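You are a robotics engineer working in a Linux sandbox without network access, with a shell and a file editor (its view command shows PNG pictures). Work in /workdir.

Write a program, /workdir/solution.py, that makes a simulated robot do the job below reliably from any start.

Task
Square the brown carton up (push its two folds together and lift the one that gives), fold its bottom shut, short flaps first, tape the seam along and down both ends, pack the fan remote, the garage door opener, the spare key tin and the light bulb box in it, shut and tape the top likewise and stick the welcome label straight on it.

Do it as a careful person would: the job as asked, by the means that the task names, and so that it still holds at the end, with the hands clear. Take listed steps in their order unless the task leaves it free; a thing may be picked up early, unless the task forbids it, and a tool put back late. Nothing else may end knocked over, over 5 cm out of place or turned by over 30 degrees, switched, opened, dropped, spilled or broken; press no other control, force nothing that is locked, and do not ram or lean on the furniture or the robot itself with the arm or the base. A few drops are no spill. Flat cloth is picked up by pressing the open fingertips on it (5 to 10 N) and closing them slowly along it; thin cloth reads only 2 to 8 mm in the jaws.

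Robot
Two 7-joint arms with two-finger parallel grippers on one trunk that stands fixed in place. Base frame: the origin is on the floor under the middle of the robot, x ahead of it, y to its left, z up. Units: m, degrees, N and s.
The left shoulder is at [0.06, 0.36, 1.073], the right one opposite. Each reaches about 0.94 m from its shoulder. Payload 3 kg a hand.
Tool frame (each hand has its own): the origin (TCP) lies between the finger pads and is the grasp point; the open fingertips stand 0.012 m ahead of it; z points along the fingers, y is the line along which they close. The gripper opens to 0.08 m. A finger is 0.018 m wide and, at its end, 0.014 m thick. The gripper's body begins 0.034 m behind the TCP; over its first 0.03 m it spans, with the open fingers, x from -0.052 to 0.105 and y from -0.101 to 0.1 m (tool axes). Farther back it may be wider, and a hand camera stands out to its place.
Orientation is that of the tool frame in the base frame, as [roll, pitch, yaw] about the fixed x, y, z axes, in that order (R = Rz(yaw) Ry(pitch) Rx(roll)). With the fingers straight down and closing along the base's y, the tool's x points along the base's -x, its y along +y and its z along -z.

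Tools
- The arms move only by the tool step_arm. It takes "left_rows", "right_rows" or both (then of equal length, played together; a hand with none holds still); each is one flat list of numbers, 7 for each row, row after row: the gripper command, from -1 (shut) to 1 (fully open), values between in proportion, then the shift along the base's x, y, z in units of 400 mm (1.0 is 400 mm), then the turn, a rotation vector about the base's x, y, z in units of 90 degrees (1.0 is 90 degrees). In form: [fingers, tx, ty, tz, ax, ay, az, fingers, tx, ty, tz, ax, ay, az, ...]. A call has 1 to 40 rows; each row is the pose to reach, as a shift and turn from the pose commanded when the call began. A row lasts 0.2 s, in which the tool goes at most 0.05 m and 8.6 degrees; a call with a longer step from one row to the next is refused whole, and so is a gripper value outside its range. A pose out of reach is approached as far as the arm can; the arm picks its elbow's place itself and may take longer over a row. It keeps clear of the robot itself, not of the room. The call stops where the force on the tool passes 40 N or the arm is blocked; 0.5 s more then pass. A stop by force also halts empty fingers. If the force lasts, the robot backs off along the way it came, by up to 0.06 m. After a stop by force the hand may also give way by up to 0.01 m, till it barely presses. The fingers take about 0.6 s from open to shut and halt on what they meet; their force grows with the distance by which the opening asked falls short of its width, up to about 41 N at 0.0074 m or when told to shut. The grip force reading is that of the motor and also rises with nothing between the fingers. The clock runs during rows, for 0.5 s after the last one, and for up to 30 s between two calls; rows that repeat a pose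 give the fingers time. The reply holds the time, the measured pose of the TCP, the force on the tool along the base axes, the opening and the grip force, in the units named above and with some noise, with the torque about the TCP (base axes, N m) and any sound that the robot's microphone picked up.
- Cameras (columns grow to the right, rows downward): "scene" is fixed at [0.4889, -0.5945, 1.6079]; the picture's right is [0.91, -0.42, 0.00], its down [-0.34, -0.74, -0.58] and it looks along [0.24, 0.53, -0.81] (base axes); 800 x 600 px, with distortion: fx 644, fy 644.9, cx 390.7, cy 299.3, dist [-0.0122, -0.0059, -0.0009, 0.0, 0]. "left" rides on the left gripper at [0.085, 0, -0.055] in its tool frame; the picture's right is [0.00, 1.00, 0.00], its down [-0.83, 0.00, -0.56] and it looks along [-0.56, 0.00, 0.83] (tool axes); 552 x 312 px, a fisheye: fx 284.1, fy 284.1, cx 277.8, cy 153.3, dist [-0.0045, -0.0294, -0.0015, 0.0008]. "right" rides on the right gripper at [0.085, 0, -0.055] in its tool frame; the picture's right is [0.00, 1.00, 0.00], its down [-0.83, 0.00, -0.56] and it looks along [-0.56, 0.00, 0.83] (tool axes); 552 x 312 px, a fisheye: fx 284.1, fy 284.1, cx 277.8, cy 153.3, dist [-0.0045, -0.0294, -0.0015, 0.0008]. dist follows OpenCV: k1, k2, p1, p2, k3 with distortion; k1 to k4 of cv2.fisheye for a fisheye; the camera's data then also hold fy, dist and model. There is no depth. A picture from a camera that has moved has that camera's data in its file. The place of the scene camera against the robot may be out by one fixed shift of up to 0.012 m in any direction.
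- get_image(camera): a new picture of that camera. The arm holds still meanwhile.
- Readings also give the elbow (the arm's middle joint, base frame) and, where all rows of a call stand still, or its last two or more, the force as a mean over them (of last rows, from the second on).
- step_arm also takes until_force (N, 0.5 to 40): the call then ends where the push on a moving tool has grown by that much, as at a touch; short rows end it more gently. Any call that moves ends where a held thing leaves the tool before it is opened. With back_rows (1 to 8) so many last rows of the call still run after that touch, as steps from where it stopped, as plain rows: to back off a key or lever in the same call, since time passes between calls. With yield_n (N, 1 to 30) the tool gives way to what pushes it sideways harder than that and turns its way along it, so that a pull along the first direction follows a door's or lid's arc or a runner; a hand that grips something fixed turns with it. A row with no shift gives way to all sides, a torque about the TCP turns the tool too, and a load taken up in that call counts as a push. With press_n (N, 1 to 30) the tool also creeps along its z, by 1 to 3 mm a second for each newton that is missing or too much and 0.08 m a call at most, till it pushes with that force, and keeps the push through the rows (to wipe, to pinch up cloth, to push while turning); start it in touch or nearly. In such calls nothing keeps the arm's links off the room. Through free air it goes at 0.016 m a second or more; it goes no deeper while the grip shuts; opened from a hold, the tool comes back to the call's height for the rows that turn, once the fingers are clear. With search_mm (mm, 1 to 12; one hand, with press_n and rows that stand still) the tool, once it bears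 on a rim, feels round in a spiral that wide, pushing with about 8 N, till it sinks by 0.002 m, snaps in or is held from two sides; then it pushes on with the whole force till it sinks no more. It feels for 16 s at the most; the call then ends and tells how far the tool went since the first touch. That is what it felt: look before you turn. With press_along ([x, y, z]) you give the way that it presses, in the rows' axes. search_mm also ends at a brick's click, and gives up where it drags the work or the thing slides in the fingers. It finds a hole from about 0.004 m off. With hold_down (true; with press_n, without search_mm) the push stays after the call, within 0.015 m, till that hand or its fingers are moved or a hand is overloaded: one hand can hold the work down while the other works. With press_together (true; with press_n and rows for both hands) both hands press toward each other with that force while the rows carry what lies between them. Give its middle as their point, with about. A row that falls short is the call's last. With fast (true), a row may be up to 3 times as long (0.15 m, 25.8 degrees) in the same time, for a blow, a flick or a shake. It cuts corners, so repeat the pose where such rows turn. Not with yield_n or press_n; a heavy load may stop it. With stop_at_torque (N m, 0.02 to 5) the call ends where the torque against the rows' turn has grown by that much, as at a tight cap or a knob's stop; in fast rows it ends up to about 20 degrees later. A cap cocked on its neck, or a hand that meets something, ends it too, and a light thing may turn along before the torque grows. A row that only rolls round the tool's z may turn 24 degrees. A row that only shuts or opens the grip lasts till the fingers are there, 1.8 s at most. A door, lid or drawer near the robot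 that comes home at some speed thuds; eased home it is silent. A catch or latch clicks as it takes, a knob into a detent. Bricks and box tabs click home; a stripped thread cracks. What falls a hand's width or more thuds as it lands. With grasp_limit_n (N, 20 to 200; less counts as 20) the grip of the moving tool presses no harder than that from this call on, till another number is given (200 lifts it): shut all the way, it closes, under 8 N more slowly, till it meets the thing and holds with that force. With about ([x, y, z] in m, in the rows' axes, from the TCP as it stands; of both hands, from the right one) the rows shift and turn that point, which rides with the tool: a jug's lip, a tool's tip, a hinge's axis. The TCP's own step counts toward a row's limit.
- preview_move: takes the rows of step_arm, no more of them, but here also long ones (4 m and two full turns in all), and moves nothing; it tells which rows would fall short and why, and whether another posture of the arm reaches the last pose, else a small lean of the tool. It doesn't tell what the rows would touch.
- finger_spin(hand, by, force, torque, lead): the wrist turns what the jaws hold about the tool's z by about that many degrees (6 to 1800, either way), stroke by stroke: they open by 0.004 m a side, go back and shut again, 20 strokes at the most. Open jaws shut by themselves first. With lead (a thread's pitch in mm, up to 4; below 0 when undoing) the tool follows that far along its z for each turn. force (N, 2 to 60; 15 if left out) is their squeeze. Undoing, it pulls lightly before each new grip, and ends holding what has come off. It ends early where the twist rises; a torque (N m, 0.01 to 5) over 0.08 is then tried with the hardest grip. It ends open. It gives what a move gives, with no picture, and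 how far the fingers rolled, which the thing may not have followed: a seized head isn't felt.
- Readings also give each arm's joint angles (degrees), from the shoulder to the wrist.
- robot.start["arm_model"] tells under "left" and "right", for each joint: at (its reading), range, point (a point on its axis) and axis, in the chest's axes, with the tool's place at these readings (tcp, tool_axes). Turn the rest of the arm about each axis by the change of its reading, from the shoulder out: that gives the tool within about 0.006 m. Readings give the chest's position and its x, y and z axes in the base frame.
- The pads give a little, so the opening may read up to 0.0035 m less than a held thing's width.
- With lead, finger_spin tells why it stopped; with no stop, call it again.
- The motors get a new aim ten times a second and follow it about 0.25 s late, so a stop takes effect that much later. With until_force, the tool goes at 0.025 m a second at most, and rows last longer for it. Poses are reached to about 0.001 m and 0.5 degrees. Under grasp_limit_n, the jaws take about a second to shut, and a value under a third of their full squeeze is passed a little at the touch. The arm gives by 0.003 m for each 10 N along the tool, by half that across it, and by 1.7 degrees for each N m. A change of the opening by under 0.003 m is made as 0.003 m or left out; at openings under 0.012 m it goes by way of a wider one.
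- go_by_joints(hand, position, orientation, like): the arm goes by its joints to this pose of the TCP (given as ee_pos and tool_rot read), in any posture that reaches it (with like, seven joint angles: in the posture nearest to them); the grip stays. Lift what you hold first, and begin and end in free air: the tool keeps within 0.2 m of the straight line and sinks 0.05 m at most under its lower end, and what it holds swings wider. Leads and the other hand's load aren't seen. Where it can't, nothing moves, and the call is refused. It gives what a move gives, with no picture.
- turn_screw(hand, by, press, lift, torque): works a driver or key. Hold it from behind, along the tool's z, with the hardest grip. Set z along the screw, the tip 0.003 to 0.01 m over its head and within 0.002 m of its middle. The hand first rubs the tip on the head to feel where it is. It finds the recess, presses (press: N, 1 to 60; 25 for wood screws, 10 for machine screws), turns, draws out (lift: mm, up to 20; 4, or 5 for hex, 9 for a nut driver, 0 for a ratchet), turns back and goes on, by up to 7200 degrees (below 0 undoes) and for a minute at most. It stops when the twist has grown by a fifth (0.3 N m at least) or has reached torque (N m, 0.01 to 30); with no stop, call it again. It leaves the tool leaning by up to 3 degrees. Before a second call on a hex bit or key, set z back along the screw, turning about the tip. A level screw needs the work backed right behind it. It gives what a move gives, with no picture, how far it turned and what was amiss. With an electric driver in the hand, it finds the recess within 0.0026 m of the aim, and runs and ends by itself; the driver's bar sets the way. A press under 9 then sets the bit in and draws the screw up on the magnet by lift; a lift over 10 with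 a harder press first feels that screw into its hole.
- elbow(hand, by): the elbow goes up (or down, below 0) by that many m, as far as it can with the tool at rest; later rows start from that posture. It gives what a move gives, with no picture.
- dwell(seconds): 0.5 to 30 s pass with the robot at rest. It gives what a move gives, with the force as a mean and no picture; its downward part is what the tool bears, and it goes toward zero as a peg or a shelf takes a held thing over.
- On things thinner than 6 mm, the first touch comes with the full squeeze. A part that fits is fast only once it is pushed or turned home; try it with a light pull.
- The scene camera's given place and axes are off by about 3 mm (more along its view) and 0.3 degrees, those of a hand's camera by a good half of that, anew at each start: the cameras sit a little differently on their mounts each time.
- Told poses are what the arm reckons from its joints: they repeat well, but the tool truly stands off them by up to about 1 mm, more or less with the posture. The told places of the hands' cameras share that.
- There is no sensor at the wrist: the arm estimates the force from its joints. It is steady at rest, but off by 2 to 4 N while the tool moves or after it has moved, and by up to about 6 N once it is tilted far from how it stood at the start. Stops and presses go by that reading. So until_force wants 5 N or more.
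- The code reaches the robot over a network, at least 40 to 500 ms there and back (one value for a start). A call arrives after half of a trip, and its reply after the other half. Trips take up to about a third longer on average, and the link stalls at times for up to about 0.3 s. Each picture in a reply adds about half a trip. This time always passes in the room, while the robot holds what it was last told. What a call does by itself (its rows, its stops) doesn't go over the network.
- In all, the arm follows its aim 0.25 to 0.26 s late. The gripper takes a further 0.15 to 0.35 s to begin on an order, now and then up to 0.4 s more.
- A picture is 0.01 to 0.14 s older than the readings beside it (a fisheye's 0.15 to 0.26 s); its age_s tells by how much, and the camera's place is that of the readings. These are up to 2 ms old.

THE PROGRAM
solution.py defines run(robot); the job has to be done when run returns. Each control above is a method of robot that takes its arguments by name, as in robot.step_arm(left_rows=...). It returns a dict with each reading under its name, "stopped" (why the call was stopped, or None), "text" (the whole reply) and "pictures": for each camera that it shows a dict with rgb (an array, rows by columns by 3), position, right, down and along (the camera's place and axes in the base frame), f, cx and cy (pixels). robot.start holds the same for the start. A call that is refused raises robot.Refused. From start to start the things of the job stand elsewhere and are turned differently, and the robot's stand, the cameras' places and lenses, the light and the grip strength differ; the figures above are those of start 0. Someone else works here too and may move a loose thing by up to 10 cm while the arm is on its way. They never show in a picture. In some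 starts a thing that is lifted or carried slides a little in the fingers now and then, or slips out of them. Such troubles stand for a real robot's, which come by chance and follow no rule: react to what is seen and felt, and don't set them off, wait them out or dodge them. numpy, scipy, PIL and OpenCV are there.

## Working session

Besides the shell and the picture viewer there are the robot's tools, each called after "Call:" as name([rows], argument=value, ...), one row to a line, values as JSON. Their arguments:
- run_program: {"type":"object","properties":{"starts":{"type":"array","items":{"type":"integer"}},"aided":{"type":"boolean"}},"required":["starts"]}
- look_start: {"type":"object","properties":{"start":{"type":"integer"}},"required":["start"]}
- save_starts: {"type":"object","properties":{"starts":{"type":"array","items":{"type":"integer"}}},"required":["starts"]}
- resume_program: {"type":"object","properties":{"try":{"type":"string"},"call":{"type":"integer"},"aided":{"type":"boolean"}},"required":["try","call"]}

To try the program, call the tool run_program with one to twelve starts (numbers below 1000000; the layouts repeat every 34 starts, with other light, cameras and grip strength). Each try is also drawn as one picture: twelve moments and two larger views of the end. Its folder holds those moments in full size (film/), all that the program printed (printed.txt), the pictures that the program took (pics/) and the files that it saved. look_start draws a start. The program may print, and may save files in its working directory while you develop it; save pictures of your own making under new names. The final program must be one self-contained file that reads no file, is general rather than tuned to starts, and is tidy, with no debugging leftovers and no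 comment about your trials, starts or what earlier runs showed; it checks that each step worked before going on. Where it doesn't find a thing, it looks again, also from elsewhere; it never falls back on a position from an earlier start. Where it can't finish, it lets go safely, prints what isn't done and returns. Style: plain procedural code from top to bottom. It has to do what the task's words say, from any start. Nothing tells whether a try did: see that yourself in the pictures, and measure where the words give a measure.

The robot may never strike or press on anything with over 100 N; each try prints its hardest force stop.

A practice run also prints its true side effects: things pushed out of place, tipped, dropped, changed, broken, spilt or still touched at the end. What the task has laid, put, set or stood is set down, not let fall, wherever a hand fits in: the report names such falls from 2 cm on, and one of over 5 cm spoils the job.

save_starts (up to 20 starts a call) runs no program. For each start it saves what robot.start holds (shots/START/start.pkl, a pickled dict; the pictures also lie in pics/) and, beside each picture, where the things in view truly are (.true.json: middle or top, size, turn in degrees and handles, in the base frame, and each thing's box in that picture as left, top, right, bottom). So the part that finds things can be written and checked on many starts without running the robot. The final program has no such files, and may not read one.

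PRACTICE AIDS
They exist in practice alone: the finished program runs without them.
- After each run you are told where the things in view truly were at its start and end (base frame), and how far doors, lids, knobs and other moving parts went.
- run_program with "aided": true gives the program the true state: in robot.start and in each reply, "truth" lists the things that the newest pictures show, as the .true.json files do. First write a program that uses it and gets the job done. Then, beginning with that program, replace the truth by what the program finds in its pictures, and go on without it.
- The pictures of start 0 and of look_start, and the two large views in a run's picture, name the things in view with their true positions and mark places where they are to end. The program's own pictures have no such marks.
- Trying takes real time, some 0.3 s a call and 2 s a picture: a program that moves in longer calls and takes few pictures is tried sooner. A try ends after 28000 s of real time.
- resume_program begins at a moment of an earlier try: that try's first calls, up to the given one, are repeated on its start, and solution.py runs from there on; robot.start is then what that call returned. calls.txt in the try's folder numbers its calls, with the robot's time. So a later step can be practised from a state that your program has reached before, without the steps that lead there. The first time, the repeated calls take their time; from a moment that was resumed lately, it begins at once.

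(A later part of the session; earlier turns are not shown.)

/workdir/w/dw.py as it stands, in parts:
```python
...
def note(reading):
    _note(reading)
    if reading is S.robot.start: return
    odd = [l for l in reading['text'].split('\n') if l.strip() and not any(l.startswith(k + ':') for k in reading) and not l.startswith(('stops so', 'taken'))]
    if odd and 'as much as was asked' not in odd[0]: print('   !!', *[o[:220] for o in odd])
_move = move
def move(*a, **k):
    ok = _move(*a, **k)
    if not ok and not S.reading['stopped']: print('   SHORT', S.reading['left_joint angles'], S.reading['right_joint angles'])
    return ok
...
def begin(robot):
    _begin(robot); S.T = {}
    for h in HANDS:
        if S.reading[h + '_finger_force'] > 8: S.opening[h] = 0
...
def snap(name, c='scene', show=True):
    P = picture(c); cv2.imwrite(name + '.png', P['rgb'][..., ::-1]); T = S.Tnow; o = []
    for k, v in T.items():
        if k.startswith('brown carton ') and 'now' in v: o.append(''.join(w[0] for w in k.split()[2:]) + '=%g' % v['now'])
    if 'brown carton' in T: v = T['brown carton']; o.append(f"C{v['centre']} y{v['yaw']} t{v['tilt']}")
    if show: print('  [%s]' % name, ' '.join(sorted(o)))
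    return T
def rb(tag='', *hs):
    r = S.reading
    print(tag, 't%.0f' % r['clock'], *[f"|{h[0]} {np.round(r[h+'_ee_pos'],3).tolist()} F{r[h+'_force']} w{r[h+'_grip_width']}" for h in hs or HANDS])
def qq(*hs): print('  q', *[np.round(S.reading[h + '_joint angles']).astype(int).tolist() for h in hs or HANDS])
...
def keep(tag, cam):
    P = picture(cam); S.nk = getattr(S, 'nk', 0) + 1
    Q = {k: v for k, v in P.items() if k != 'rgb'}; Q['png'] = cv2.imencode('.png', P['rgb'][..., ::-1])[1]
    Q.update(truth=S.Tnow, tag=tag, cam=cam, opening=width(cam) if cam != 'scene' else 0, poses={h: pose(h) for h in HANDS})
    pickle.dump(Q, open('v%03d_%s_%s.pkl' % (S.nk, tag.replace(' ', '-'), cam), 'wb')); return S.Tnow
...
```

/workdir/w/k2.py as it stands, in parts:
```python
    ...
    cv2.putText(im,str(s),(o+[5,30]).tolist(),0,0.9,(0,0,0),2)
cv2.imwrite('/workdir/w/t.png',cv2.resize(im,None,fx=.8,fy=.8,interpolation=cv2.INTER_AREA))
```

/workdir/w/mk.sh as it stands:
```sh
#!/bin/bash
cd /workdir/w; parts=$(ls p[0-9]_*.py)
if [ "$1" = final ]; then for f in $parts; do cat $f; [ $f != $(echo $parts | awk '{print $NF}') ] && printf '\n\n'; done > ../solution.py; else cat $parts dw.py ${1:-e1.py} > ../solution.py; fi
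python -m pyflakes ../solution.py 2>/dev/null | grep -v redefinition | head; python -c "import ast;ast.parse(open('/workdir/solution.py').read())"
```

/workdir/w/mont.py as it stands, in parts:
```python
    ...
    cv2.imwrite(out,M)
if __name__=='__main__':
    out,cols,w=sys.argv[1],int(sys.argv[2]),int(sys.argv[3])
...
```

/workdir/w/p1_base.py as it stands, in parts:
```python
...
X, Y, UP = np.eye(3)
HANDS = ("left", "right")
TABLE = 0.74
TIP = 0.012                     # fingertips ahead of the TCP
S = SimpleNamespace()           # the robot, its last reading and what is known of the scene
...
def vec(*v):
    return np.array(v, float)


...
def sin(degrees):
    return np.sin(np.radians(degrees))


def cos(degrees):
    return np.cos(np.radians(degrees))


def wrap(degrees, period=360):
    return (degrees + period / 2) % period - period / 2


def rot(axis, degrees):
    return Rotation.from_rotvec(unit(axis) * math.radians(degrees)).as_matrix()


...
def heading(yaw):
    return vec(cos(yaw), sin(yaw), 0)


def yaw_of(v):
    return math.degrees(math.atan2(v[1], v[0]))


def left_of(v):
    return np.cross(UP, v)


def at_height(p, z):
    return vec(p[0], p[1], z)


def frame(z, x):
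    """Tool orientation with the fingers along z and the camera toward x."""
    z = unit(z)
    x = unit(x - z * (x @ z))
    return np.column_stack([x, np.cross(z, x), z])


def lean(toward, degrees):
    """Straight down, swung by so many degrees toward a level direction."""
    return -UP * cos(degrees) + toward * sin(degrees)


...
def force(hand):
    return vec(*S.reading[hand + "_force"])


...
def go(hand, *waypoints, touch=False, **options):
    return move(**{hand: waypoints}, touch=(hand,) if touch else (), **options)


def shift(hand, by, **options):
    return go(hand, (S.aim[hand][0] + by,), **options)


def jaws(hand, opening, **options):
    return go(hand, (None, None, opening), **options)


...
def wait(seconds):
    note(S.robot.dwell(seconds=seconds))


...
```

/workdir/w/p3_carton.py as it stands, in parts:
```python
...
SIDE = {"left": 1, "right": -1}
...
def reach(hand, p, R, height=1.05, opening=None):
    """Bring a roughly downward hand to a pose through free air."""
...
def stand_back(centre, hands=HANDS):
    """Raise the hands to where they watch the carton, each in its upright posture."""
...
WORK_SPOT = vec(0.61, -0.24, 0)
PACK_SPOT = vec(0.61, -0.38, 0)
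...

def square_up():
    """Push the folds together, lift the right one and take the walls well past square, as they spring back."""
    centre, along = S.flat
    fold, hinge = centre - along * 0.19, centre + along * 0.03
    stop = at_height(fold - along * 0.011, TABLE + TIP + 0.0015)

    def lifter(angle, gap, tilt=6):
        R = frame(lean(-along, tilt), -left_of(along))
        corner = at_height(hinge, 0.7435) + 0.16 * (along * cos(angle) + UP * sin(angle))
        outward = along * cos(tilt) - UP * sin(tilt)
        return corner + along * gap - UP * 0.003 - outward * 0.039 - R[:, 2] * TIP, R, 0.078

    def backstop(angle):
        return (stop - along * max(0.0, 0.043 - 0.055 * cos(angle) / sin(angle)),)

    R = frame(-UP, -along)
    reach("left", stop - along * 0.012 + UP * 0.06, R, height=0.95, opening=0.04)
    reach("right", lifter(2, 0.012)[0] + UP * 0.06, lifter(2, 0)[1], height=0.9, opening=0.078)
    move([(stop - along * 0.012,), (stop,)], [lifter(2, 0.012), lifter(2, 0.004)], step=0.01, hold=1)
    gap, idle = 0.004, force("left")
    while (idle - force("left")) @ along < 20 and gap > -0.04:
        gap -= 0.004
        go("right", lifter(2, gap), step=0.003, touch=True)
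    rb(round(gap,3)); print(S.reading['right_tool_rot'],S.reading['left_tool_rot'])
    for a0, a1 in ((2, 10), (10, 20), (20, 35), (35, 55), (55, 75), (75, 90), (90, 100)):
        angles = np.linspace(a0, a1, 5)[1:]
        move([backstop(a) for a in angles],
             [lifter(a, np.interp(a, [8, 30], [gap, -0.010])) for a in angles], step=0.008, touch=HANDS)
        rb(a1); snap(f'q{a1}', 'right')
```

```bash
cd /workdir; for r in 015 017 023; do echo "=== $r"; f=$(ls runs/${r}_start19/*.py | head -1); echo $f; awk '/^def run/{p=1} p' $f | head -50; done
```

```text
=== 015
runs/015_start19/solution.py
def run(robot):
    init(robot)
    yw=math.radians(-84); e=A([math.cos(yw),math.sin(yw),0]); a=np.cross(UP,e)
    th=math.radians(81.8)
    c=A([0.64,-0.15,0.7435])+0.08*(e*math.cos(th)+UP*math.sin(th))   # tube centre
    off=0.04*(e*math.cos(th)+UP*math.sin(th))-0.015*a
    def hands(C,roll,gap):
        Q=rot(-e,roll); o={}
        for h,s in(('left',-1),('right',1)):
            R=Q@rot(-e,-30)@frame(-s*e,UP)
            R=R@Ry(-10)
            tip=C+Q@off+s*e*(0.1145+gap)
            o[h]=(tip-R[:,2]*0.0135,R,0.0)
        return o
    def seq(L,**kw): return path(**{h:[o[h] for o in L] for h in('left','right')},**kw)
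    print(hands(c,0,0))
    seq([hands(c+UP*0.15,0,0.05),hands(c,0,0.03)]); brief(); print(extra(),S.r['left_joint angles'],S.r['right_joint angles'])
    for g in(0.004,0,-0.003,-0.005):
        seq([hands(c,0,g)],step=0.006,hold=2); brief(g)
    snap('s0')
    C=A([0.60,-0.19,0.74+0.175])
    seq([hands(c+UP*0.04,0,g)],step=0.01); brief(); snap('s1')
    seq([hands(C,r,g) for r in np.linspace(10,90,9)],step=0.02,turn=5); brief(); print(extra(),S.r['left_joint angles'],S.r['right_joint angles']); T=snap('s2')
    C[2]=0.74+0.131
    seq([hands(C,90,g)],step=0.006,hold=1); brief(); snap('s3')
    seq([hands(C,90,0.03)],step=0.006); seq([hands(C+UP*0.15,90,0.06)]); brief(); T=snap('s4'); print(T)
=== 017
runs/017_start19/solution.py
def run(robot):
    init(robot); brief()
    C=A([0.600,-0.1955,0]); e=Rz(-84)@[1,0,0]; n=-np.cross(UP,e)
    sd={'left':e,'right':-e}
    def fp(f,r,back=0,up=0):
        o={}
        for h,s in sd.items():
            p,R,g=flap_pose(C-s*0.112+UP*0.918,s,n,f,r); o[h]=(p-s*back+UP*up,R,g)
        return o
    def mv(L,**kw): return path(left=[o['left'] for o in L],right=[o['right'] for o in L],**kw)
    mv([{h:(S.cmd[h][0]-s*0.04+UP*0.03,None,None) for h,s in sd.items()}])
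    mv([fp(0,0.06,0.08,0.04),fp(0,0.06,0.02)]); brief('pre'); snap('s0','right')
    rr=lambda f: np.interp(f,[0,90,140],[0.06,0.04,0.033])
    for fm in (60,100,120,135):
        mv([fp(f,rr(f)) for f in np.arange(10,fm+1,10 if fm!=135 else 12.5)],step=0.01,hold=1); brief(fm); snap(f'a{fm}','right')
        mv([fp(f,rr(f)) for f in np.arange(fm-15,-1,-15)],step=0.02); brief('back'); snap(f'b{fm}','right')
    mv([fp(0,0.06,0.06,0.06)]); snap('s1')
=== 023
runs/023_start19/solution.py
def run(robot):
    init(robot)
    C0=A([0.601,-0.190,0]); C1=A([0.61,-0.20,0]); y0=-85
    path(left=[([0.45,0.2,1.12],DOWN,None)],right=[([0.52,-0.25,1.12],Rz(y0)@DOWN,0.0)])
    def hp(C,yaw,z): 
        Q=Rz(yaw); return C+Q@[0,-0.0815,0]+UP*z,Q@DOWN
    go('right',*hp(C0,y0,1.05),0.0); go('right',*hp(C0,y0,0.988),step=0.02); go('right',g=-1); rb()
    path(right=[(*hp(C0+(C1-C0)*k,y0*(1-k),0.988),None) for k in np.linspace(0,1,15)[1:]],turn=6); rb()
    go('right',g=0); go('right',*hp(C1,0,1.08)); C,e,n=boxpose(snap('s0','right'))
    G=A([0.691,-0.54,0.769]); Q=Rz(-2); gr=G+Q@[-0.04,-0.0175,0]
    R0=frame(e,UP)
    path(right=[(gr+UP*0.3,Q@DOWN,0.5),(gr+UP*0.06,None,None)],left=[(C-e*0.2+UP*1.05+A([0,0.2,0]),frame(e-UP*0.5+n,UP),0.0),(C-e*0.16+UP*0.99,R0,None)])
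    go('right',gr,step=0.02); go('right',g=-1); go('right',gr+UP*0.1); rb('gun')
    for s,nm in((-n,'n'),(n,'f')):
        H=C-s*0.0815+UP*0.922-e*0.097
        def P(f,out=0,g=None):
            Q=rot(np.cross(UP,s),f); return H+Q@UP*0.070-e*out,Q@R0,g
        path(left=[P(0,0.05,0.0),P(0)],step=0.025); go('left',g=-1); rb(0,'left')
        path(left=[P(f) for f in np.linspace(0,72,11)[1:]],hold=1); rb(72,'left')
        robot.dwell(seconds=4)
        path(left=[P(f) for f in(64,56,48,40)]); go('left',g=-0.5); path(left=[P(40,0.05)]); C,e,n=boxpose(snap(f'{nm}r','left'))
    R=frame(-UP*math.cos(0.5)+e*math.sin(0.5),-e)
    T=C-e*0.01+UP*0.924
    path(left=[(C-e*0.17+UP*1.06,frame(e-UP,-UP)@Rz(90),1.0),(T+UP*0.1-R[:,2]*0.012,R,1.0)]); snap('l0','left')
    go('left',T+UP*0.012-R[:,2]*0.012,step=0.015); go('left',g=-0.3); rb('l',"left")
    go('left',T-UP*0.002-R[:,2]*0.012,step=0.005,hold=2); rb('l',"left"); snap('l1','left'); snap('s1')
    go('right',[0.66,-0.52,1.1]); go('right',*gp(C+e*0.16+UP*0.93+n*0.2,-e,-15)); go('right',*gp(C+e*0.16+UP*0.874,-e,-15)); rb('pre'); snap('s2'); print(S.r['text'])
```

```bash
cd /workdir; for r in 009 027 030 037 038 039 046; do echo "=== $r"; f=$(ls runs/${r}_start19/*.py | head -1); awk '/^def run/{p=1} p' $f | head -40; done; grep -n "def gp" -A5 runs/039_start19/solution.py
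```

```text
=== 009
def run(robot):
    init(robot)
    yw=math.radians(-84)
    e=A([math.cos(yw),math.sin(yw),0]); a=np.cross(UP,e)
    arc=lambda t:0.16*(e*math.cos(math.radians(t))+UP*math.sin(math.radians(t)))
    p0=S.cmd['right'][0]-arc(87.6)-UP*0.003
    pl=S.cmd['left'][0]
    path(left=[(pl-e*0.01+UP*0.02,None,None),(pl-e*0.02+UP*0.25,None,None),([0.5,0.25,1.05],DOWN,None)]); brief()
    snap('s0')
    for t0,t1 in((87.6,110),(110,130),(130,145)):
        path(right=[(p0+arc(t),None,None) for t in np.linspace(t0,t1,6)[1:]]); brief(t1); snap(f's{t1}')
    path(right=[(p0+arc(t)+UP*0.03,None,None) for t in np.linspace(145,110,8)]);
    p=S.cmd['right'][0]
    go('right',p+UP*0.08,step=0.01); brief(); snap('t3')
    S.r=robot.dwell(seconds=10); snap('t4')
    S.r=robot.dwell(seconds=30); snap('t5')
=== 027
def run(robot):
    init(robot)
    C,e,n=A([0.585,-0.196,0]),A([1.,0,0]),A([0,-1.,0]); top=0.924
    S.g['left']=-0.3
    go('right',*gp(C+e*0.135+UP*0.874,-e,-10),hold=1); tb('off')
    go('right',*gp(C+e*0.115+UP*0.874,-e,-10),until_force=6); tb('touch')
    for x in(0.125,0.123,0.121):
        go('right',*gp(C+e*x+UP*0.874,-e,-10),hold=2); tb(x)
    snap('b','left')
    go('right',*gp(C+e*0.121+UP*top,-e,-10),step=0.006); tb('up')
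    path(right=[gp(C+e*0.1135+UP*top+0.008*(e*math.cos(a)+UP*math.sin(a)),-e,-10+a*6) for a in np.linspace(0,math.pi/2,6)[1:]]); tb('edge'); snap('c','left')
    go('right',*gp(C+e*0.065+UP*(top+0.009),-e,-5),step=0.008); tb('top'); snap('d','left'); 
=== 030
def run(robot):
    init(robot); top=0.924; e=A([1.,0,0])
    go('left',S.cmd['left'][0]+[-0.01,0,0.05])
    p,R=aim('left',[0.66,0.0,1.03],[0.62,-0.2,0.92],-UP)
    path(left=[([0.5,0.0,1.05],None,None),(p,R,None)]); C,e,n=boxpose(snap('b','left')); tb('x')
    for k,x in enumerate((0.03,-0.02,-0.08)):
        go('right',*gp(C+e*x+UP*(top+0.008),-e,(5,15,30)[k]),step=0.008); tb('top'); snap(f'c{k}','left')
=== 037
def run(robot):
    init(robot); top=0.924; e=A([1.,0,0]); C=A([0.569,-0.198,0]); m=A([0,1.,0])
    R=frame(lean(-m,25),m); T=C+e*0.03+m*0.055+UP*(top+0.008)-R[:,2]*0.012
    path(left=[(T+A([0,0.1,0.08]),R,0.0),(T+UP*0.012,None,None)]); rb('l','left')
    go('left',T,press_n=22,press_along=[0,0,-1],hold_down=True,hold=8); rb('l','left')
    go('right',S.cmd['right'][0]+UP*0.004,hold=2); tb('lift'); sync('right')
    d=e*0.05
    path(left=[(S.cmd['left'][0]+d,None,None)],right=[(S.cmd['right'][0]+d,None,None)],step=0.004,hold=1); tb('shift'); rb('l','left')
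    go('left',S.cmd['left'][0]-e*0.001,press_n=25,press_along=[0,0,-1],hold_down=True,hold=8); rb('l','left')
    C,e,n=boxpose(snap('s','left')); print(C,e)
    E=C-e*0.11375+UP*top; sync('right')
    go('right',press_n=8,press_along=[0,0,-1],hold=6); tb('touch')
    z=roller()[2]-top
    go('right',*gp(E+e*0.008+UP*z,-e,45),step=0.005,turn=4,hold=1,press_n=8,press_along=[0,0,-1]); tb('pre')
    K=E-UP*0.003
    path(right=[gp(K+0.0155*(UP*math.cos(f)-e*math.sin(f)),-e,45+f*9) for f in np.radians([10,30,50,70,90])]+[gp(K-e*0.0155-UP*0.01,-e,60)],step=0.005,turn=4,hold=1); tb('round'); sync('right')
    go('right',press_n=6,press_along=[1,0,0],hold=8); tb('wall')
    x=(roller()-E)@e
    go('right',*gp(E+e*x-UP*0.055,-e,60),step=0.004,turn=4,hold=2,press_n=6,press_along=[1,0,0]); tb('down'); snap('a','left')
    go('right',S.cmd['right'][0]-e*0.012,step=0.004); tb('away'); 
    go('left',S.cmd['left'][0]+A([0,0.05,0.08]))
    p,R=aim('left',[0.43,-0.07,0.93],[0.5,-0.2,0.88],-UP)
    path(left=[(p+A([0,0.02,0.06]),R,None),(p,R,None)]); snap('d','left')
=== 038
def run(robot):
    init(robot); top=0.924; e=Rz(1)@[1,0,0]; C=A([0.6176,-0.1985,0])
    c=roller()+e*0.001
    for a in(50,44,38,33,28):
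        go('right',*gp(c,-e,a),step=0.005,turn=4,hold=1); tb(a); print(extra())
    go('right',S.cmd['right'][0]-e*0.04,step=0.005); tb('away'); print(extra()) 
    go('left',S.cmd['left'][0]+A([0,0.0,0.03]))
    p,R=aim('left',[0.41,-0.02,0.94],[0.5,-0.2,0.88],-UP)
    path(left=[([0.6,-0.02,1.05],None,None),(p+A([0,0.02,0.06]),R,None),(p,R,None)]); snap('d','left')
=== 039
def run(robot):
    init(robot)
    G=A([0.691,-0.54,0.769])+[0,-0.1,0]; Q=Rz(-2); gr=G+Q@[-0.04,-0.0175,0]
    path(left=[([0.5,0.1,1.05],DOWN,None)],right=[(S.cmd['right'][0]+[0.02,-0.05,0.1],None,None)])
    joints('right',gr+UP*0.22,Q@DOWN,[8.6,-17.8,7.9,147.7,3.2,50,14])
    go('right',gr+UP*0.01); go('right',gr,step=0.004,hold=1); rb('gun'); go('right',g=0.5); go('right',gr+UP*0.25); print(snap('g','right').get('red tape gun'))
    C=A([0.6206,-0.1965,0]); e=Rz(1)@[1,0,0]; m=np.cross(UP,e)
    roll(C-e*0.04+UP*0.894,0.08325,m,-45,0.894,0.66); T=snap('a'); T=snap('b','left'); print(T.get('brown carton'))
    roll(A([0.66-0.055,C[1],0.894]),0.08325,m,-90,0.825,0.64); T=snap('c'); T=snap('d','left'); print(T.get('brown carton'),T.get('brown carton inside'))
    for k,v in T.items():
        if 'top flap' in k or 'wall' in k: print(k,v['centre'],v['pivot'])
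=== 046
def run(robot):
    begin(robot)
    go('right',(pose('right')[0]+UP*.06,))
    top=.924; d=heading(1); m=left_of(d); C=vec(.623,-.19,0)
    p,R=viewpoint(vec(.64,-.42,1.04),vec(.6,-.19,.93),UP); print(p)
    go('right',(vec(.7,-.4,1.1),R),(p,R))
    F=C+d*.04+UP*top
    def lay(a3,a2,t,up=0,back=0):
        return F+UP*up-d*back+sum(l*(UP*sin(a)-d*cos(a)) for l,a in((.038,a3),(.038,a2),(.03,t))),frame(lean(d,90-t),m)
    go('left',(vec(.68,.06,1.06),),lay(55,47,32,.04)); qq(); snap('r0','right',0); tt('welcome label'); snap('l0','left',0)
    go('left',lay(55,47,32,-.002),step=.008,hold=1); snap('r1','right',0); tt('welcome label')
    go('left',lay(30,35,40),lay(10,25,50),step=.006,hold=1); snap('r2','right',0); tt('welcome label')
    go('left',lay(0,5,60),step=.006,hold=1); rb('laid','left'); snap('r3','right',0); tt('welcome label'); snap('l3','left',0)
    jaws('left',.016,hold=3); snap('r4','right',0); tt('welcome label')
    R=pose('left')[1]
    shift('left',-R[:,2]*.03,step=.005,hold=1); snap('r5','right',0); tt('welcome label')
    shift('left',-R[:,2]*.04,step=.01,hold=1); snap('r6','right',0); tt('welcome label')
155:def gp(c,T,ang):
156-    R=frame(np.cross(T,UP),UP)@Rz(-ang); return c-R@ROLLER,R,None
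157-def pic(c,name=None):
158-    S.rp=S.robot.get_image(camera=c); P=S.rp['pictures'][c]
159-    if name:
160-        cv2.imwrite(name+'.png',P['rgb'][...,::-1]); pickle.dump(P,open(name+'.pkl','wb'))
```

View /workdir/runs/050_start2/film.png

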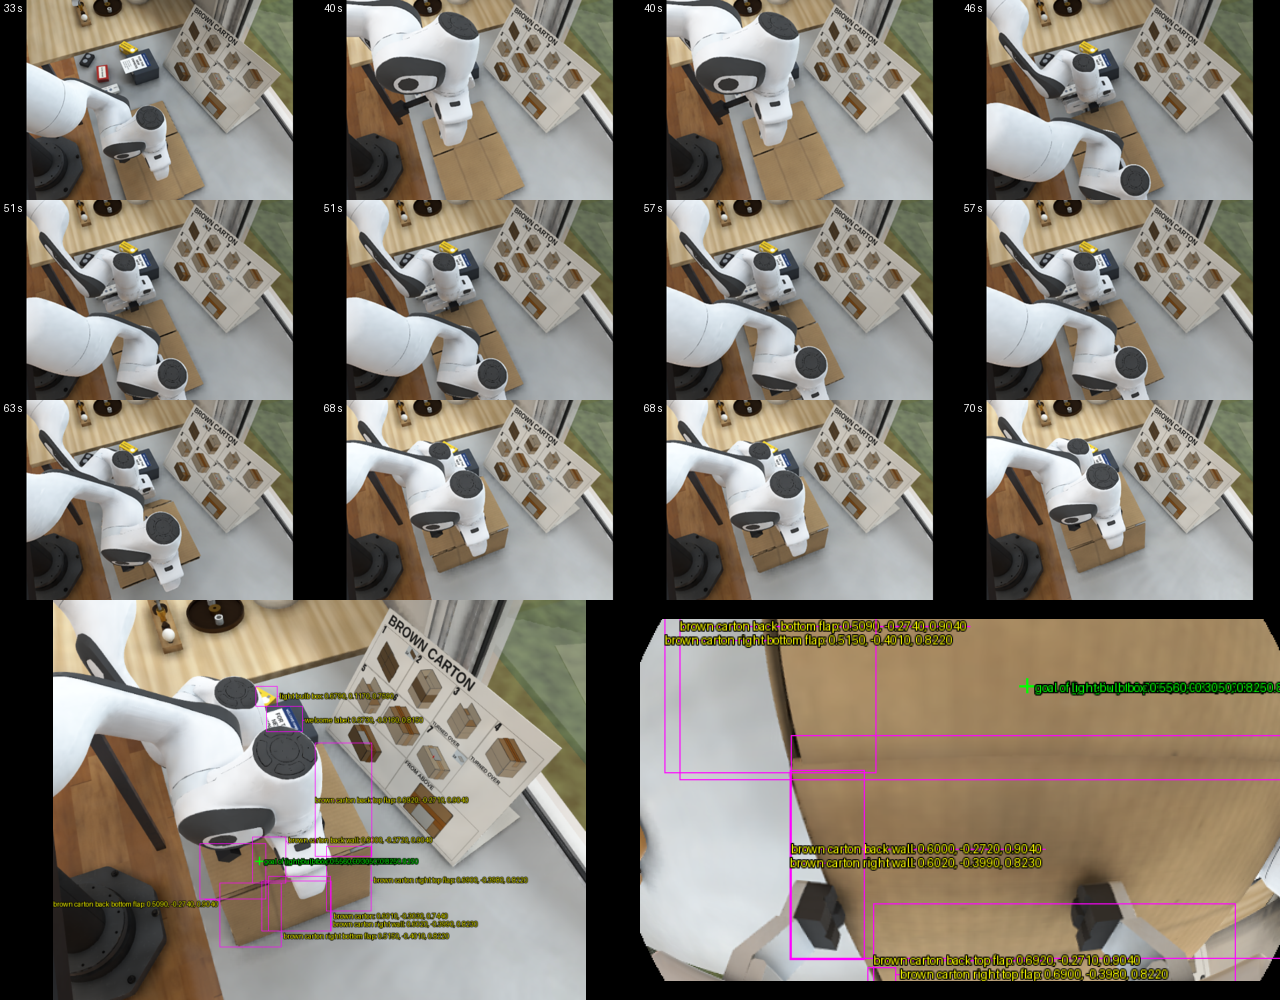

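```bash
cd /workdir/w; python - <<'E'
s=open('p3_carton.py').read()
i=s.index('def square_up():')
s=s[:i]+'''def square_up():
    """Push the folds together, lift the right one and take the walls well past square, as they spring back."""
    centre, along = S.flat
    fold, hinge = centre - along * 0.19, centre + along * 0.03
    stop = at_height(fold - along * 0.011, TABLE + TIP + 0.0015)

    def corner(angle):
        return at_height(hinge, 0.7435) + 0.16 * (along * cos(angle) + UP * sin(angle))

    def finger_at(tip, side, tilt):
        """The right hand, wide open, with its outer (1) or inner (-1) fingertip at a point."""
        R = frame(lean(-along, tilt), -left_of(along))
        return tip - side * 0.039 * (along * cos(tilt) - UP * sin(tilt)) - R[:, 2] * TIP, R, 0.078

    def lifter(angle, gap):
        return finger_at(corner(angle) + along * gap - UP * 0.003, 1, 6)

    def presser(angle, tilt=-8, clear=0.0):
        return finger_at(corner(angle) - along * np.interp(angle, [100, 135], [0.086, 0.078]) + UP * (clear - 0.004), -1, tilt)

    def backstop(angle):
        return (stop - along * max(0.0, 0.043 - 0.055 * cos(angle) / sin(angle)),)

    reach("left", stop - along * 0.012 + UP * 0.06, frame(-UP, -along), height=0.95, opening=0.04)
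    p, R, opening = lifter(2, 0.012)
    reach("right", p + UP * 0.06, R, height=0.9, opening=opening)
    move([(stop - along * 0.012,), (stop,)], [lifter(2, 0.012), lifter(2, 0.004)], step=0.01, hold=1)
    gap, idle = 0.004, force("left")
    while (idle - force("left")) @ along < 20 and gap > -0.04:
        gap -= 0.004
        go("right", lifter(2, gap), step=0.003, touch=True)
    angles = [*range(4, 20, 2), *range(20, 101, 4)]
    move([backstop(a) for a in angles], [lifter(a, np.interp(a, [8, 30], [gap, -0.010])) for a in angles],
         step=0.008, touch=HANDS)
    go("right", presser(100, 6), presser(100), step=0.004, turn=4, touch=True); rb('pressed'); snap('p100', 'right')
    aside = backstop(100)[0] - along * 0.015
    go("left", (aside + UP * 0.01,), (aside + UP * 0.12 - along * 0.02,), (at_height(fold - along * 0.24, 1.04),)); rb('gone'); snap('p101', 'right')
    go("right", *(presser(a) for a in range(103, 120, 3)), step=0.008, touch=True); rb('118'); snap('p118', 'right')
    go("right", *(presser(a) for a in range(121, 134, 3)), step=0.008, touch=True); rb('133'); snap('p133', 'right')
    wait(8)
    go("right", *(presser(a, clear=0.006 + (133 - a) * 0.0007) for a in range(128, 90, -6)), step=0.012)
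    shift("right", UP * 0.08); snap('rest', 'right')
'''
open('p3_carton.py','w').write(s)
E
cat > e1.py <<'E'
def run(robot):
    begin(robot); S.flat=vec(.6024,-.381,0),heading(-89)
    square_up()
E
./mk.sh
```

```text
(no output)
```

Call:
resume_program(try="048_start2", call=20, aided=true)

```text
start 2: the program ran to its end; ended at 89 s after 25 calls; force stops 1, the hardest at 40 N; side effects: none; picture: runs/051_start2/film.png
truly, at the start (base frame, m): brown carton middle [0.665, -0.216, 0.742], turned -78.0 degrees; fan remote middle [0.522, -0.069, 0.75], turned -178.0 degrees; brown carton inside top [0.621, -0.225, 0.823], turned -78.0 degrees; garage door opener middle [0.482, 0.134, 0.75], turned -131.0 degrees; spare key tin middle [0.53, 0.03, 0.752], turned 79.0 degrees; light bulb box middle [0.679, 0.117, 0.759], turned 123.0 degrees; welcome label middle [0.673, -0.016, 0.815], turned -89.0 degrees; brown carton back bottom flap middle [0.607, -0.391, 0.751], turned to 0.0 degrees (shut 90.0, open 0.0); brown carton front bottom flap middle [0.575, -0.235, 0.742], turned to 0.0 degrees (shut 90.0, open 0.0); brown carton left bottom flap middle [0.573, -0.204, 0.748], turned to 0.0 degrees (shut 90.0, open 0.0); brown carton right bottom flap middle [0.617, -0.42, 0.745], turned to -0.0 degrees (shut 90.0, open 0.0); brown carton back wall middle [0.697, -0.373, 0.751], turned to 178.0 degrees (shut 90.0, open 0.0); brown carton left wall middle [0.659, -0.187, 0.748], turned to 2.0 degrees (shut 90.0, open 0.0); label feeder middle [0.699, -0.016, 0.777], turned -89.0 degrees; brown carton right wall middle [0.703, -0.403, 0.745], turned to 2.0 degrees (shut 90.0, open 0.0)
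truly, at the end (base frame, m): brown carton middle [0.599, -0.316, 0.742], turned -90.0 degrees; fan remote middle [0.522, -0.069, 0.75], turned -178.0 degrees; brown carton inside top [0.555, -0.316, 0.823], turned -90.0 degrees; garage door opener middle [0.482, 0.134, 0.75], turned -131.0 degrees; spare key tin middle [0.53, 0.03, 0.752], turned 79.0 degrees; light bulb box middle [0.679, 0.117, 0.759], turned 123.0 degrees; welcome label middle [0.673, -0.016, 0.815], turned -89.0 degrees; brown carton back wall middle [0.599, -0.31, 0.905], turned to 87.8 degrees (shut 90.0, open 0.0); brown carton back top flap middle [0.691, -0.309, 0.905], turned to 0.0 degrees (shut 90.0, open 0.0); brown carton back bottom flap middle [0.508, -0.31, 0.905], turned to 0.0 degrees (shut 90.0, open 0.0); brown carton right wall middle [0.6, -0.425, 0.824], turned to 92.2 degrees (shut 90.0, open 0.0); brown carton right top flap middle [0.688, -0.424, 0.824], turned to -0.0 degrees (shut 90.0, open 0.0); brown carton right bottom flap middle [0.513, -0.425, 0.824], turned to -0.0 degrees (shut 90.0, open 0.0); brown carton left wall middle [0.598, -0.201, 0.824], turned to 92.2 degrees (shut 90.0, open 0.0); brown carton left top flap middle [0.686, -0.2, 0.824], turned to 0.0 degrees (shut 90.0, open 0.0); brown carton left bottom flap middle [0.511, -0.202, 0.824], turned to 0.0 degrees (shut 90.0, open 0.0)
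truly, parts that move: brown carton back bottom flap turns from 90 (shut) to 0 (open) degrees: 0 at the start, 0 to 0 on the way, 0 at the end; brown carton front bottom flap turns from 90 (shut) to 0 (open) degrees: 0 at the start, 0 to 0.1 on the way, 0.1 at the end; brown carton left bottom flap turns from 90 (shut) to 0 (open) degrees: 0 at the start, 0 to 0 on the way, 0 at the end; brown carton right bottom flap turns from 90 (shut) to 0 (open) degrees: -0 at the start, -0 to -0 on the way, -0 at the end; brown carton back wall turns from 90 (shut) to 0 (open) degrees: 178 at the start, 45 to 178 on the way, 87.8 at the end; brown carton left wall turns from 90 (shut) to 0 (open) degrees: 2 at the start, 2 to 135 on the way, 92.2 at the end; brown carton right wall turns from 90 (shut) to 0 (open) degrees: 2 at the start, 2 to 135 on the way, 92.2 at the end; brown carton back top flap turns from 90 (shut) to 0 (open) degrees: 0 at the start, 0 to 0 on the way, 0 at the end
pressed t67 |l [0.601, -0.124, 0.754] F[0.1, 0.8, -0.3] w0.04 |r [0.603, -0.343, 0.917] F[0.5, 1.4, 3.0] w0.08
  [p100] C[0.602, -0.303, 0.742] y-89.0 t0 bbf=0 btf=0 bw=81.3 lbf=0 ltf=0 lw=98.7 rbf=-0 rtf=-0 rw=98.7
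gone t70 |l [0.598, 0.052, 1.04] F[0.9, 0.0, -0.5] w0.04 |r [0.603, -0.343, 0.917] F[0.9, 1.1, 3.7] w0.0798
  [p101] C[0.602, -0.303, 0.742] y-89.0 t0 bbf=0 btf=0 bw=81.3 fbf=0.1 ftf=0.1 lw=98.7 rbf=-0 rtf=-0 rw=98.7
118 t73 |l [0.598, 0.053, 1.04] F[0.9, 0.2, -0.4] w0.04 |r [0.601, -0.29, 0.898] F[0.7, 5.1, 3.1] w0.08
  [p118] C[0.6, -0.318, 0.742] y-90.0 t0 bbf=0 btf=0 bw=55.7 lbf=0 ltf=0 lw=124.3 rbf=-0 rtf=-0 rw=124.3
133 t75 |l [0.598, 0.053, 1.04] F[0.9, -0.1, -0.4] w0.04 |r [0.601, -0.26, 0.878] F[-1.8, 1.9, 10.8] w0.0796
  [p133] C[0.6, -0.319, 0.749] y-90.0 t4 bbf=0 btf=0 bw=45 lbf=0 ltf=0 lw=135 rbf=-0 rtf=-0 rw=135
  [rest] C[0.599, -0.316, 0.742] y-90.0 t0 bbf=0 btf=0 bw=87.8 lbf=0 ltf=0 lw=92.2 rbf=-0 rtf=-0 rw=92.2
```

```bash
cd /workdir/w; python - <<'E'
s=open('p3_carton.py').read()
s=s.replace('''    def presser(angle, tilt=-8, clear=0.0):
        return finger_at(corner(angle) - along * np.interp(angle, [100, 135], [0.086, 0.078]) + UP * (clear - 0.004), -1, tilt)
''','''    def presser(angle, tilt=-8, clear=0.0):
        return finger_at(corner(angle) - along * np.interp(angle, [100, 135], [0.086, 0.078]) + UP * (clear + 0.001), -1, tilt)
''')
s=s.replace('''range(121, 134, 3)), step''','''range(121, 134, 3)), step''')
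s+='''    S.tube = hinge - along * 0.108, along


# ---------------------------------------------------------------- turning the carton over

HALF_LENGTH, HALF_WIDTH = 0.11375, 0.0835
FLAP = 0.082
BOTTOM_RIM, TOP_RIM = 0.922, 0.843      # height of the long flaps' creases, with that face up


def roll(grip, half, across, angle, to):
    """Clamp the carton between both hands at grip, roll it a quarter turn away about that line and set it down."""
    def hands(point, turn, out):
        poses = []
        for hand in HANDS:
            R = rot(across, turn) @ frame(-SIDE[hand] * across, UP) @ rot(Y, -10)
            poses.append((point + SIDE[hand] * across * (half + out + 0.0015) - R[:, 2] * TIP, R, 0.04))
        return poses

    def both(*stations, **options):
        return move(*zip(*(hands(*station) for station in stations)), **options)

    both((grip + UP * 0.1, angle, 0.06), (grip, angle, 0.03)); rb('pre'); qq()
    both((grip, angle, -0.005), step=0.006, hold=1, touch=HANDS); rb('sq')
    both((at_height(grip, 0.955), angle, -0.005), (at_height(to, 0.955), angle + 90, -0.005),
         (to + UP * 0.008, angle + 90, -0.005), step=0.02, turn=6, touch=HANDS); rb('rolled'); qq()
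    both((to, angle + 90, -0.005), step=0.004, hold=1, touch=HANDS); rb('down')
    both((to, angle + 90, 0.025), (to + UP * 0.08, angle + 90, 0.05), step=0.015)


def stand_tube_up():
    centre, along = S.tube
    away = left_of(along)
    roll(at_height(centre - away * 0.015, 0.864), 0.11375, -along, -30, at_height(PACK_SPOT + away * 0.04, 0.886))


# ---------------------------------------------------------------- flaps

def fold_short_flaps(rim):
    """With the seam across, push both short flaps in and bend each far down, so that it springs back to level."""
    centre, along = S.box
    toward_robot = -left_of(along)

    def finger(hand, fold, up=0.0, back=0.0):
        inward = along * SIDE[hand]
        dip = np.interp(fold, [0, 60, 115, 170], [55, 50, 45, 82])
        rise = inward * sin(dip) + UP * cos(dip)
        R = frame(inward * cos(dip) - UP * sin(dip), toward_robot * cos(27) - rise * sin(27))
        flap, outside = inward * sin(fold) + UP * cos(fold), UP * sin(fold) - inward * cos(fold)
        thickness = 0.002 + 0.009 * abs(R[:, 0] @ outside) + 0.014 * abs(R[:, 1] @ outside)
        tip = (at_height(centre - inward * (0.112 + back), rim - 0.004 + up) - toward_robot * 0.01
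               + flap * np.interp(fold, [0, 90, 115], [0.06, 0.04, 0.035]) + outside * thickness)
        return tip - R[:, 2] * TIP, R, 0.0

    def both(*stations, **options):
        return move(*([finger(hand, *station) for station in stations] for hand in HANDS), **options)

    both((0, 0.06, 0.08), (0, 0, 0.02)); rb('pre'); qq()
    both(*((fold,) for fold in range(5, 116, 10)), step=0.01, touch=HANDS); rb('115'); snap('f115', 'right')
    for hand in HANDS:
        go(hand, *(finger(hand, fold) for fold in np.linspace(115, 162, 8)), step=0.005, turn=5, touch=True); rb('162'); qq()
        wait(6); snap('f162' + hand, hand)
        go(hand, *(finger(hand, fold) for fold in np.linspace(162, 115, 6)), step=0.01, touch=True)
    both((100,), (85,), (85, 0.13), step=0.02)


def turn_box(rim, spot, yaw):
    """Pinch a standing long flap from above and slide the carton to a spot, its seam along yaw (0 or -90)."""
    centre, along = S.box

    def pinch(share, up=0.0):
        seam = rot(UP, share * wrap(yaw - yaw_of(along))) @ along
        return at_height(centre + (spot - centre) * share - left_of(seam) * 0.0815, rim + 0.066 + up), frame(-UP, -seam)

    reach("right", *pinch(0, 0.06), height=rim + 0.16, opening=0.05)
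    go("right", pinch(0), step=0.02)
    jaws("right", 0); rb('pinch', 'right')
    go("right", *map(pinch, np.linspace(0, 1, 15)[1:]), turn=6)
    jaws("right", 0.04)
    shift("right", UP * 0.09)
'''
open('p3_carton.py','w').write(s)
s=open('dw.py').read()
s=s.replace("""    if odd and""","""    if reading['stopped']: print('   STOP', reading['stopped'][:150])
    if odd and""")
s+='''def box_true(T, want):
    W = {k.split()[2]: v for k, v in T.items() if k.startswith('brown carton') and k.endswith('wall')}
    v = T['brown carton']; e = heading(v['yaw']); n = left_of(e)
    o = next(w for k, w in W.items()); c = at_height(v['centre'], 0)
    c = c + n * .0815 * np.sign((at_height(o['centre'], 0) - c) @ n)
    return c, e * np.sign(e @ heading(want))
def see_box(rim, spot, yaw):
    stand_back(spot)
    T = dict(keep('box', 'left')); T.update(keep('box', 'right')); T.update(keep('box', 'scene'))
    S.box = box_true(T, yaw); print('BOX', S.box[0], round(yaw_of(S.box[1]), 1), end=''); snap('box%d' % S.nk); qq()
'''
open('dw.py','w').write(s)
E
cat > e1.py <<'E'
def run(robot):
    begin(robot); S.flat=vec(.6024,-.381,0),heading(-89)
    square_up(); keep('tube','right'); keep('tube','scene')
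    stand_tube_up()
    see_box(BOTTOM_RIM, PACK_SPOT, -90)
    fold_short_flaps(BOTTOM_RIM)
    see_box(BOTTOM_RIM, PACK_SPOT, -90)
    turn_box(BOTTOM_RIM, WORK_SPOT, 0)
    see_box(BOTTOM_RIM, WORK_SPOT, 0)
E
./mk.sh
```

```text
(no output)
```

Call:
resume_program(try="048_start2", call=20, aided=true)

```text
start 2: the program ran to its end; ended at 174 s after 67 calls; force stops 0; side effects: none; picture: runs/052_start2/film.png
truly, at the start (base frame, m): brown carton middle [0.665, -0.216, 0.742], turned -78.0 degrees; fan remote middle [0.522, -0.069, 0.75], turned -178.0 degrees; brown carton inside top [0.621, -0.225, 0.823], turned -78.0 degrees; garage door opener middle [0.482, 0.134, 0.75], turned -131.0 degrees; spare key tin middle [0.53, 0.03, 0.752], turned 79.0 degrees; light bulb box middle [0.679, 0.117, 0.759], turned 123.0 degrees; welcome label middle [0.673, -0.016, 0.815], turned -89.0 degrees; brown carton back bottom flap middle [0.607, -0.391, 0.751], turned to 0.0 degrees (shut 90.0, open 0.0); brown carton front bottom flap middle [0.575, -0.235, 0.742], turned to 0.0 degrees (shut 90.0, open 0.0); brown carton left bottom flap middle [0.573, -0.204, 0.748], turned to 0.0 degrees (shut 90.0, open 0.0); brown carton right bottom flap middle [0.617, -0.42, 0.745], turned to -0.0 degrees (shut 90.0, open 0.0); brown carton back wall middle [0.697, -0.373, 0.751], turned to 178.0 degrees (shut 90.0, open 0.0); brown carton left wall middle [0.659, -0.187, 0.748], turned to 2.0 degrees (shut 90.0, open 0.0); label feeder middle [0.699, -0.016, 0.777], turned -89.0 degrees; brown carton right wall middle [0.703, -0.403, 0.745], turned to 2.0 degrees (shut 90.0, open 0.0)
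truly, at the end (base frame, m): brown carton middle [0.61, -0.321, 0.871], turned 0.0 degrees; fan remote middle [0.522, -0.069, 0.75], turned -178.0 degrees; brown carton inside top [0.609, -0.24, 0.916], turned 0.0 degrees; garage door opener middle [0.482, 0.134, 0.75], turned -131.0 degrees; spare key tin middle [0.53, 0.03, 0.752], turned 79.0 degrees; light bulb box middle [0.679, 0.117, 0.759], turned 123.0 degrees; welcome label middle [0.673, -0.016, 0.815], turned -89.0 degrees; brown carton front bottom flap middle [0.61, -0.321, 0.963], turned to 0.2 degrees (shut 90.0, open 0.0); brown carton back bottom flap middle [0.615, -0.158, 0.963], turned to 0.0 degrees (shut 90.0, open 0.0); brown carton left bottom flap middle [0.541, -0.241, 0.922], turned to 85.3 degrees (shut 90.0, open 0.0); brown carton back wall middle [0.615, -0.158, 0.871], turned to 92.4 degrees (shut 90.0, open 0.0); brown carton left wall middle [0.501, -0.24, 0.871], turned to 87.6 degrees (shut 90.0, open 0.0); brown carton right bottom flap middle [0.684, -0.238, 0.918], turned to 91.0 degrees (shut 90.0, open 0.0)
truly, parts that move: brown carton back bottom flap turns from 90 (shut) to 0 (open) degrees: 0 at the start, 0 to 0 on the way, 0 at the end; brown carton front bottom flap turns from 90 (shut) to 0 (open) degrees: 0 at the start, 0 to 0.2 on the way, 0.2 at the end; brown carton left bottom flap turns from 90 (shut) to 0 (open) degrees: 0 at the start, 0 to 140.6 on the way, 85.3 at the end; brown carton right bottom flap turns from 90 (shut) to 0 (open) degrees: -0 at the start, -0 to 151.5 on the way, 91 at the end; brown carton back wall turns from 90 (shut) to 0 (open) degrees: 178 at the start, 45.2 to 178 on the way, 92.4 at the end; brown carton left wall turns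 from 90 (shut) to 0 (open) degrees: 2 at the start, 2 to 134.8 on the way, 87.6 at the end; brown carton right wall turns from 90 (shut) to 0 (open) degrees: 2 at the start, 2 to 134.8 on the way, 87.6 at the end; brown carton back top flap turns from 90 (shut) to 0 (open) degrees: 0 at the start, -0.4 to 0 on the way, -0.4 at the end
0 rtf=-0 rw=91.4
pre t94 |l [0.582, -0.146, 0.866] F[0.7, -0.6, 1.5] w0.04 |r [0.588, -0.46, 0.865] F[1.5, 0.9, 1.1] w0.0398
  q [12, 48, 27, 101, 110, 48, -8] [-26, 43, -6, 104, 65, 100, -2]
sq t96 |l [0.585, -0.177, 0.866] F[-0.1, 8.9, 3.3] w0.0403 |r [0.586, -0.43, 0.867] F[0.7, -6.3, 0.5] w0.0398
rolled t102 |l [0.652, -0.253, 0.894] F[-0.7, 9.1, 0.4] w0.04 |r [0.653, -0.506, 0.896] F[-0.5, -7.1, 3.5] w0.0398
  q [22, 69, 26, 59, 82, 53, 112] [-26, 62, -10, 67, 64, 121, 100]
down t103 |l [0.653, -0.254, 0.89] F[0.6, 9.0, 6.3] w0.0398 |r [0.653, -0.507, 0.889] F[2.3, -11.0, 5.7] w0.04
   SHORT [19.9, 43.0, 19.3, 78.3, 88.2, 58.3, 119.0] [-31.4, 52.4, -9.3, 58.3, 70.2, 132.7, 117.1]
BOX [ 0.6095 -0.386   0.    ] -90.0  [box5] C[0.528, -0.386, 0.871] y-90.0 t90 bbf=0 bw=87.1 fbf=0 lbf=0 ltf=0 lw=92.9 rbf=-0 rtf=-0 rw=92.9
  q [45, 9, 6, 94, 1, 64, -8] [-12, -16, -22, 118, 7, 77, -93]
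pre t120 |l [0.619, -0.231, 0.988] F[0.7, -0.1, 0.4] w0.0 |r [0.62, -0.54, 0.988] F[0.6, 2.6, 0.3] w0.0
  q [37, 43, 9, 75, 30, 41, -4] [-10, 22, -19, 102, 38, 80, -72]
115 t124 |l [0.619, -0.308, 0.931] F[1.4, -4.3, 5.3] w0.0 |r [0.62, -0.465, 0.929] F[1.6, 6.0, 5.0] w0.0
  [f115] C[0.528, -0.387, 0.871] y-90.0 t90 bbf=0 bw=89.8 fbf=0 lbf=106 ltf=0 lw=90.2 rbf=107.2 rtf=-0 rw=90.2
   SHORT [46.5, 76.0, 1.8, 25.1, 17.1, 61.3, 13.7] [-7.5, 25.6, -16.8, 108.6, 48.8, 77.0, -76.3]
162 t126 |l [0.618, -0.305, 0.914] F[0.9, -3.4, 3.7] w0.0 |r [0.62, -0.465, 0.929] F[2.6, 6.0, 4.0] w0.0
  q [46, 76, 2, 25, 17, 61, 14] [-8, 26, -17, 109, 49, 77, -76]
  [f162left] C[0.528, -0.387, 0.871] y-90.0 t90 bbf=0 bw=90 fbf=0 lbf=139.5 ltf=0 lw=90 rbf=107.8 rtf=-0 rw=90
   SHORT [46.3, 73.8, 2.8, 28.8, 15.8, 60.1, 13.5] [-7.5, 25.6, -16.8, 108.7, 48.8, 77.0, -76.2]
162 t137 |l [0.617, -0.304, 0.914] F[1.1, -5.7, 3.0] w0.0 |r [0.621, -0.469, 0.906] F[0.8, 7.5, 8.2] w0.0
  q [46, 75, 3, 27, 16, 61, 14] [8, 20, -22, 119, 28, 49, -60]
  [f162right] C[0.527, -0.386, 0.871] y-89.0 t90 bbf=0 bw=90.6 fbf=0 lbf=140.6 ltf=0 lw=89.4 rbf=151.5 rtf=-0 rw=89.4
BOX [ 0.6105 -0.3794  0.    ] -91.0  [box8] C[0.529, -0.378, 0.871] y-91.0 t90 bbf=0 bw=90.8 fbf=0 lbf=85.4 ltf=0 lw=89.2 rbf=91 rtf=-0 rw=89.2
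  q [49, 9, 2, 94, 1, 64, -8] [-11, -16, -22, 118, 7, 77, -93]
pinch t161 |r [0.529, -0.378, 0.988] F[0.7, 3.5, 0.0] w0.0032
BOX [ 0.61   -0.2395  0.    ] 0.0  [box11] C[0.61, -0.321, 0.871] y0.0 t90 bbf=0 bw=92.4 fbf=0.2 lbf=85.3 lw=87.6 rbf=91
  q [43, -9, -2, 115, 4, 62, -19] [-22, -26, 2, 130, 14, 75, -82]
```

```bash
cd /workdir/w; cat > pv.py <<'E'
import sys,glob,pickle,cv2,numpy as np
def load(f):
    Q=pickle.load(open(f,'rb')); Q['rgb']=cv2.imdecode(Q['png'],1)[...,::-1].copy(); return Q
def sheet(ims,cols,w,out='/workdir/w/t.png'):
    ims=[cv2.resize(i,(w,int(i.shape[0]*w/i.shape[1])),interpolation=cv2.INTER_AREA if i.shape[1]>w else cv2.INTER_LINEAR) for i in ims]
    rows=[]
    for k in range(0,len(ims),cols):
        r=ims[k:k+cols]; h=max(i.shape[0] for i in r)
        r=[np.pad(i,((0,h-i.shape[0]),(0,0),(0,0))) for i in r]; r+=[np.zeros((h,w,3),np.uint8)]*(cols-len(r)); rows.append(np.hstack(r))
    cv2.imwrite(out,np.vstack(rows))
if __name__=='__main__':
    cols,w=int(sys.argv[1]),int(sys.argv[2]); ims=[]
    for f in sys.argv[3:]:
        i=load(f)['rgb'][...,::-1].copy() if f.endswith('pkl') else cv2.imread(f)
        cv2.putText(i,f.split('/')[-1][:-4],(4,16),0,.55,(0,255,255),2); ims.append(i)
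    sheet(ims,cols,w)
E
python pv.py 3 460 ../runs/052_start2/v00[3-9]*.pkl ../runs/052_start2/v01*.pkl
```

```text
(no output)
```

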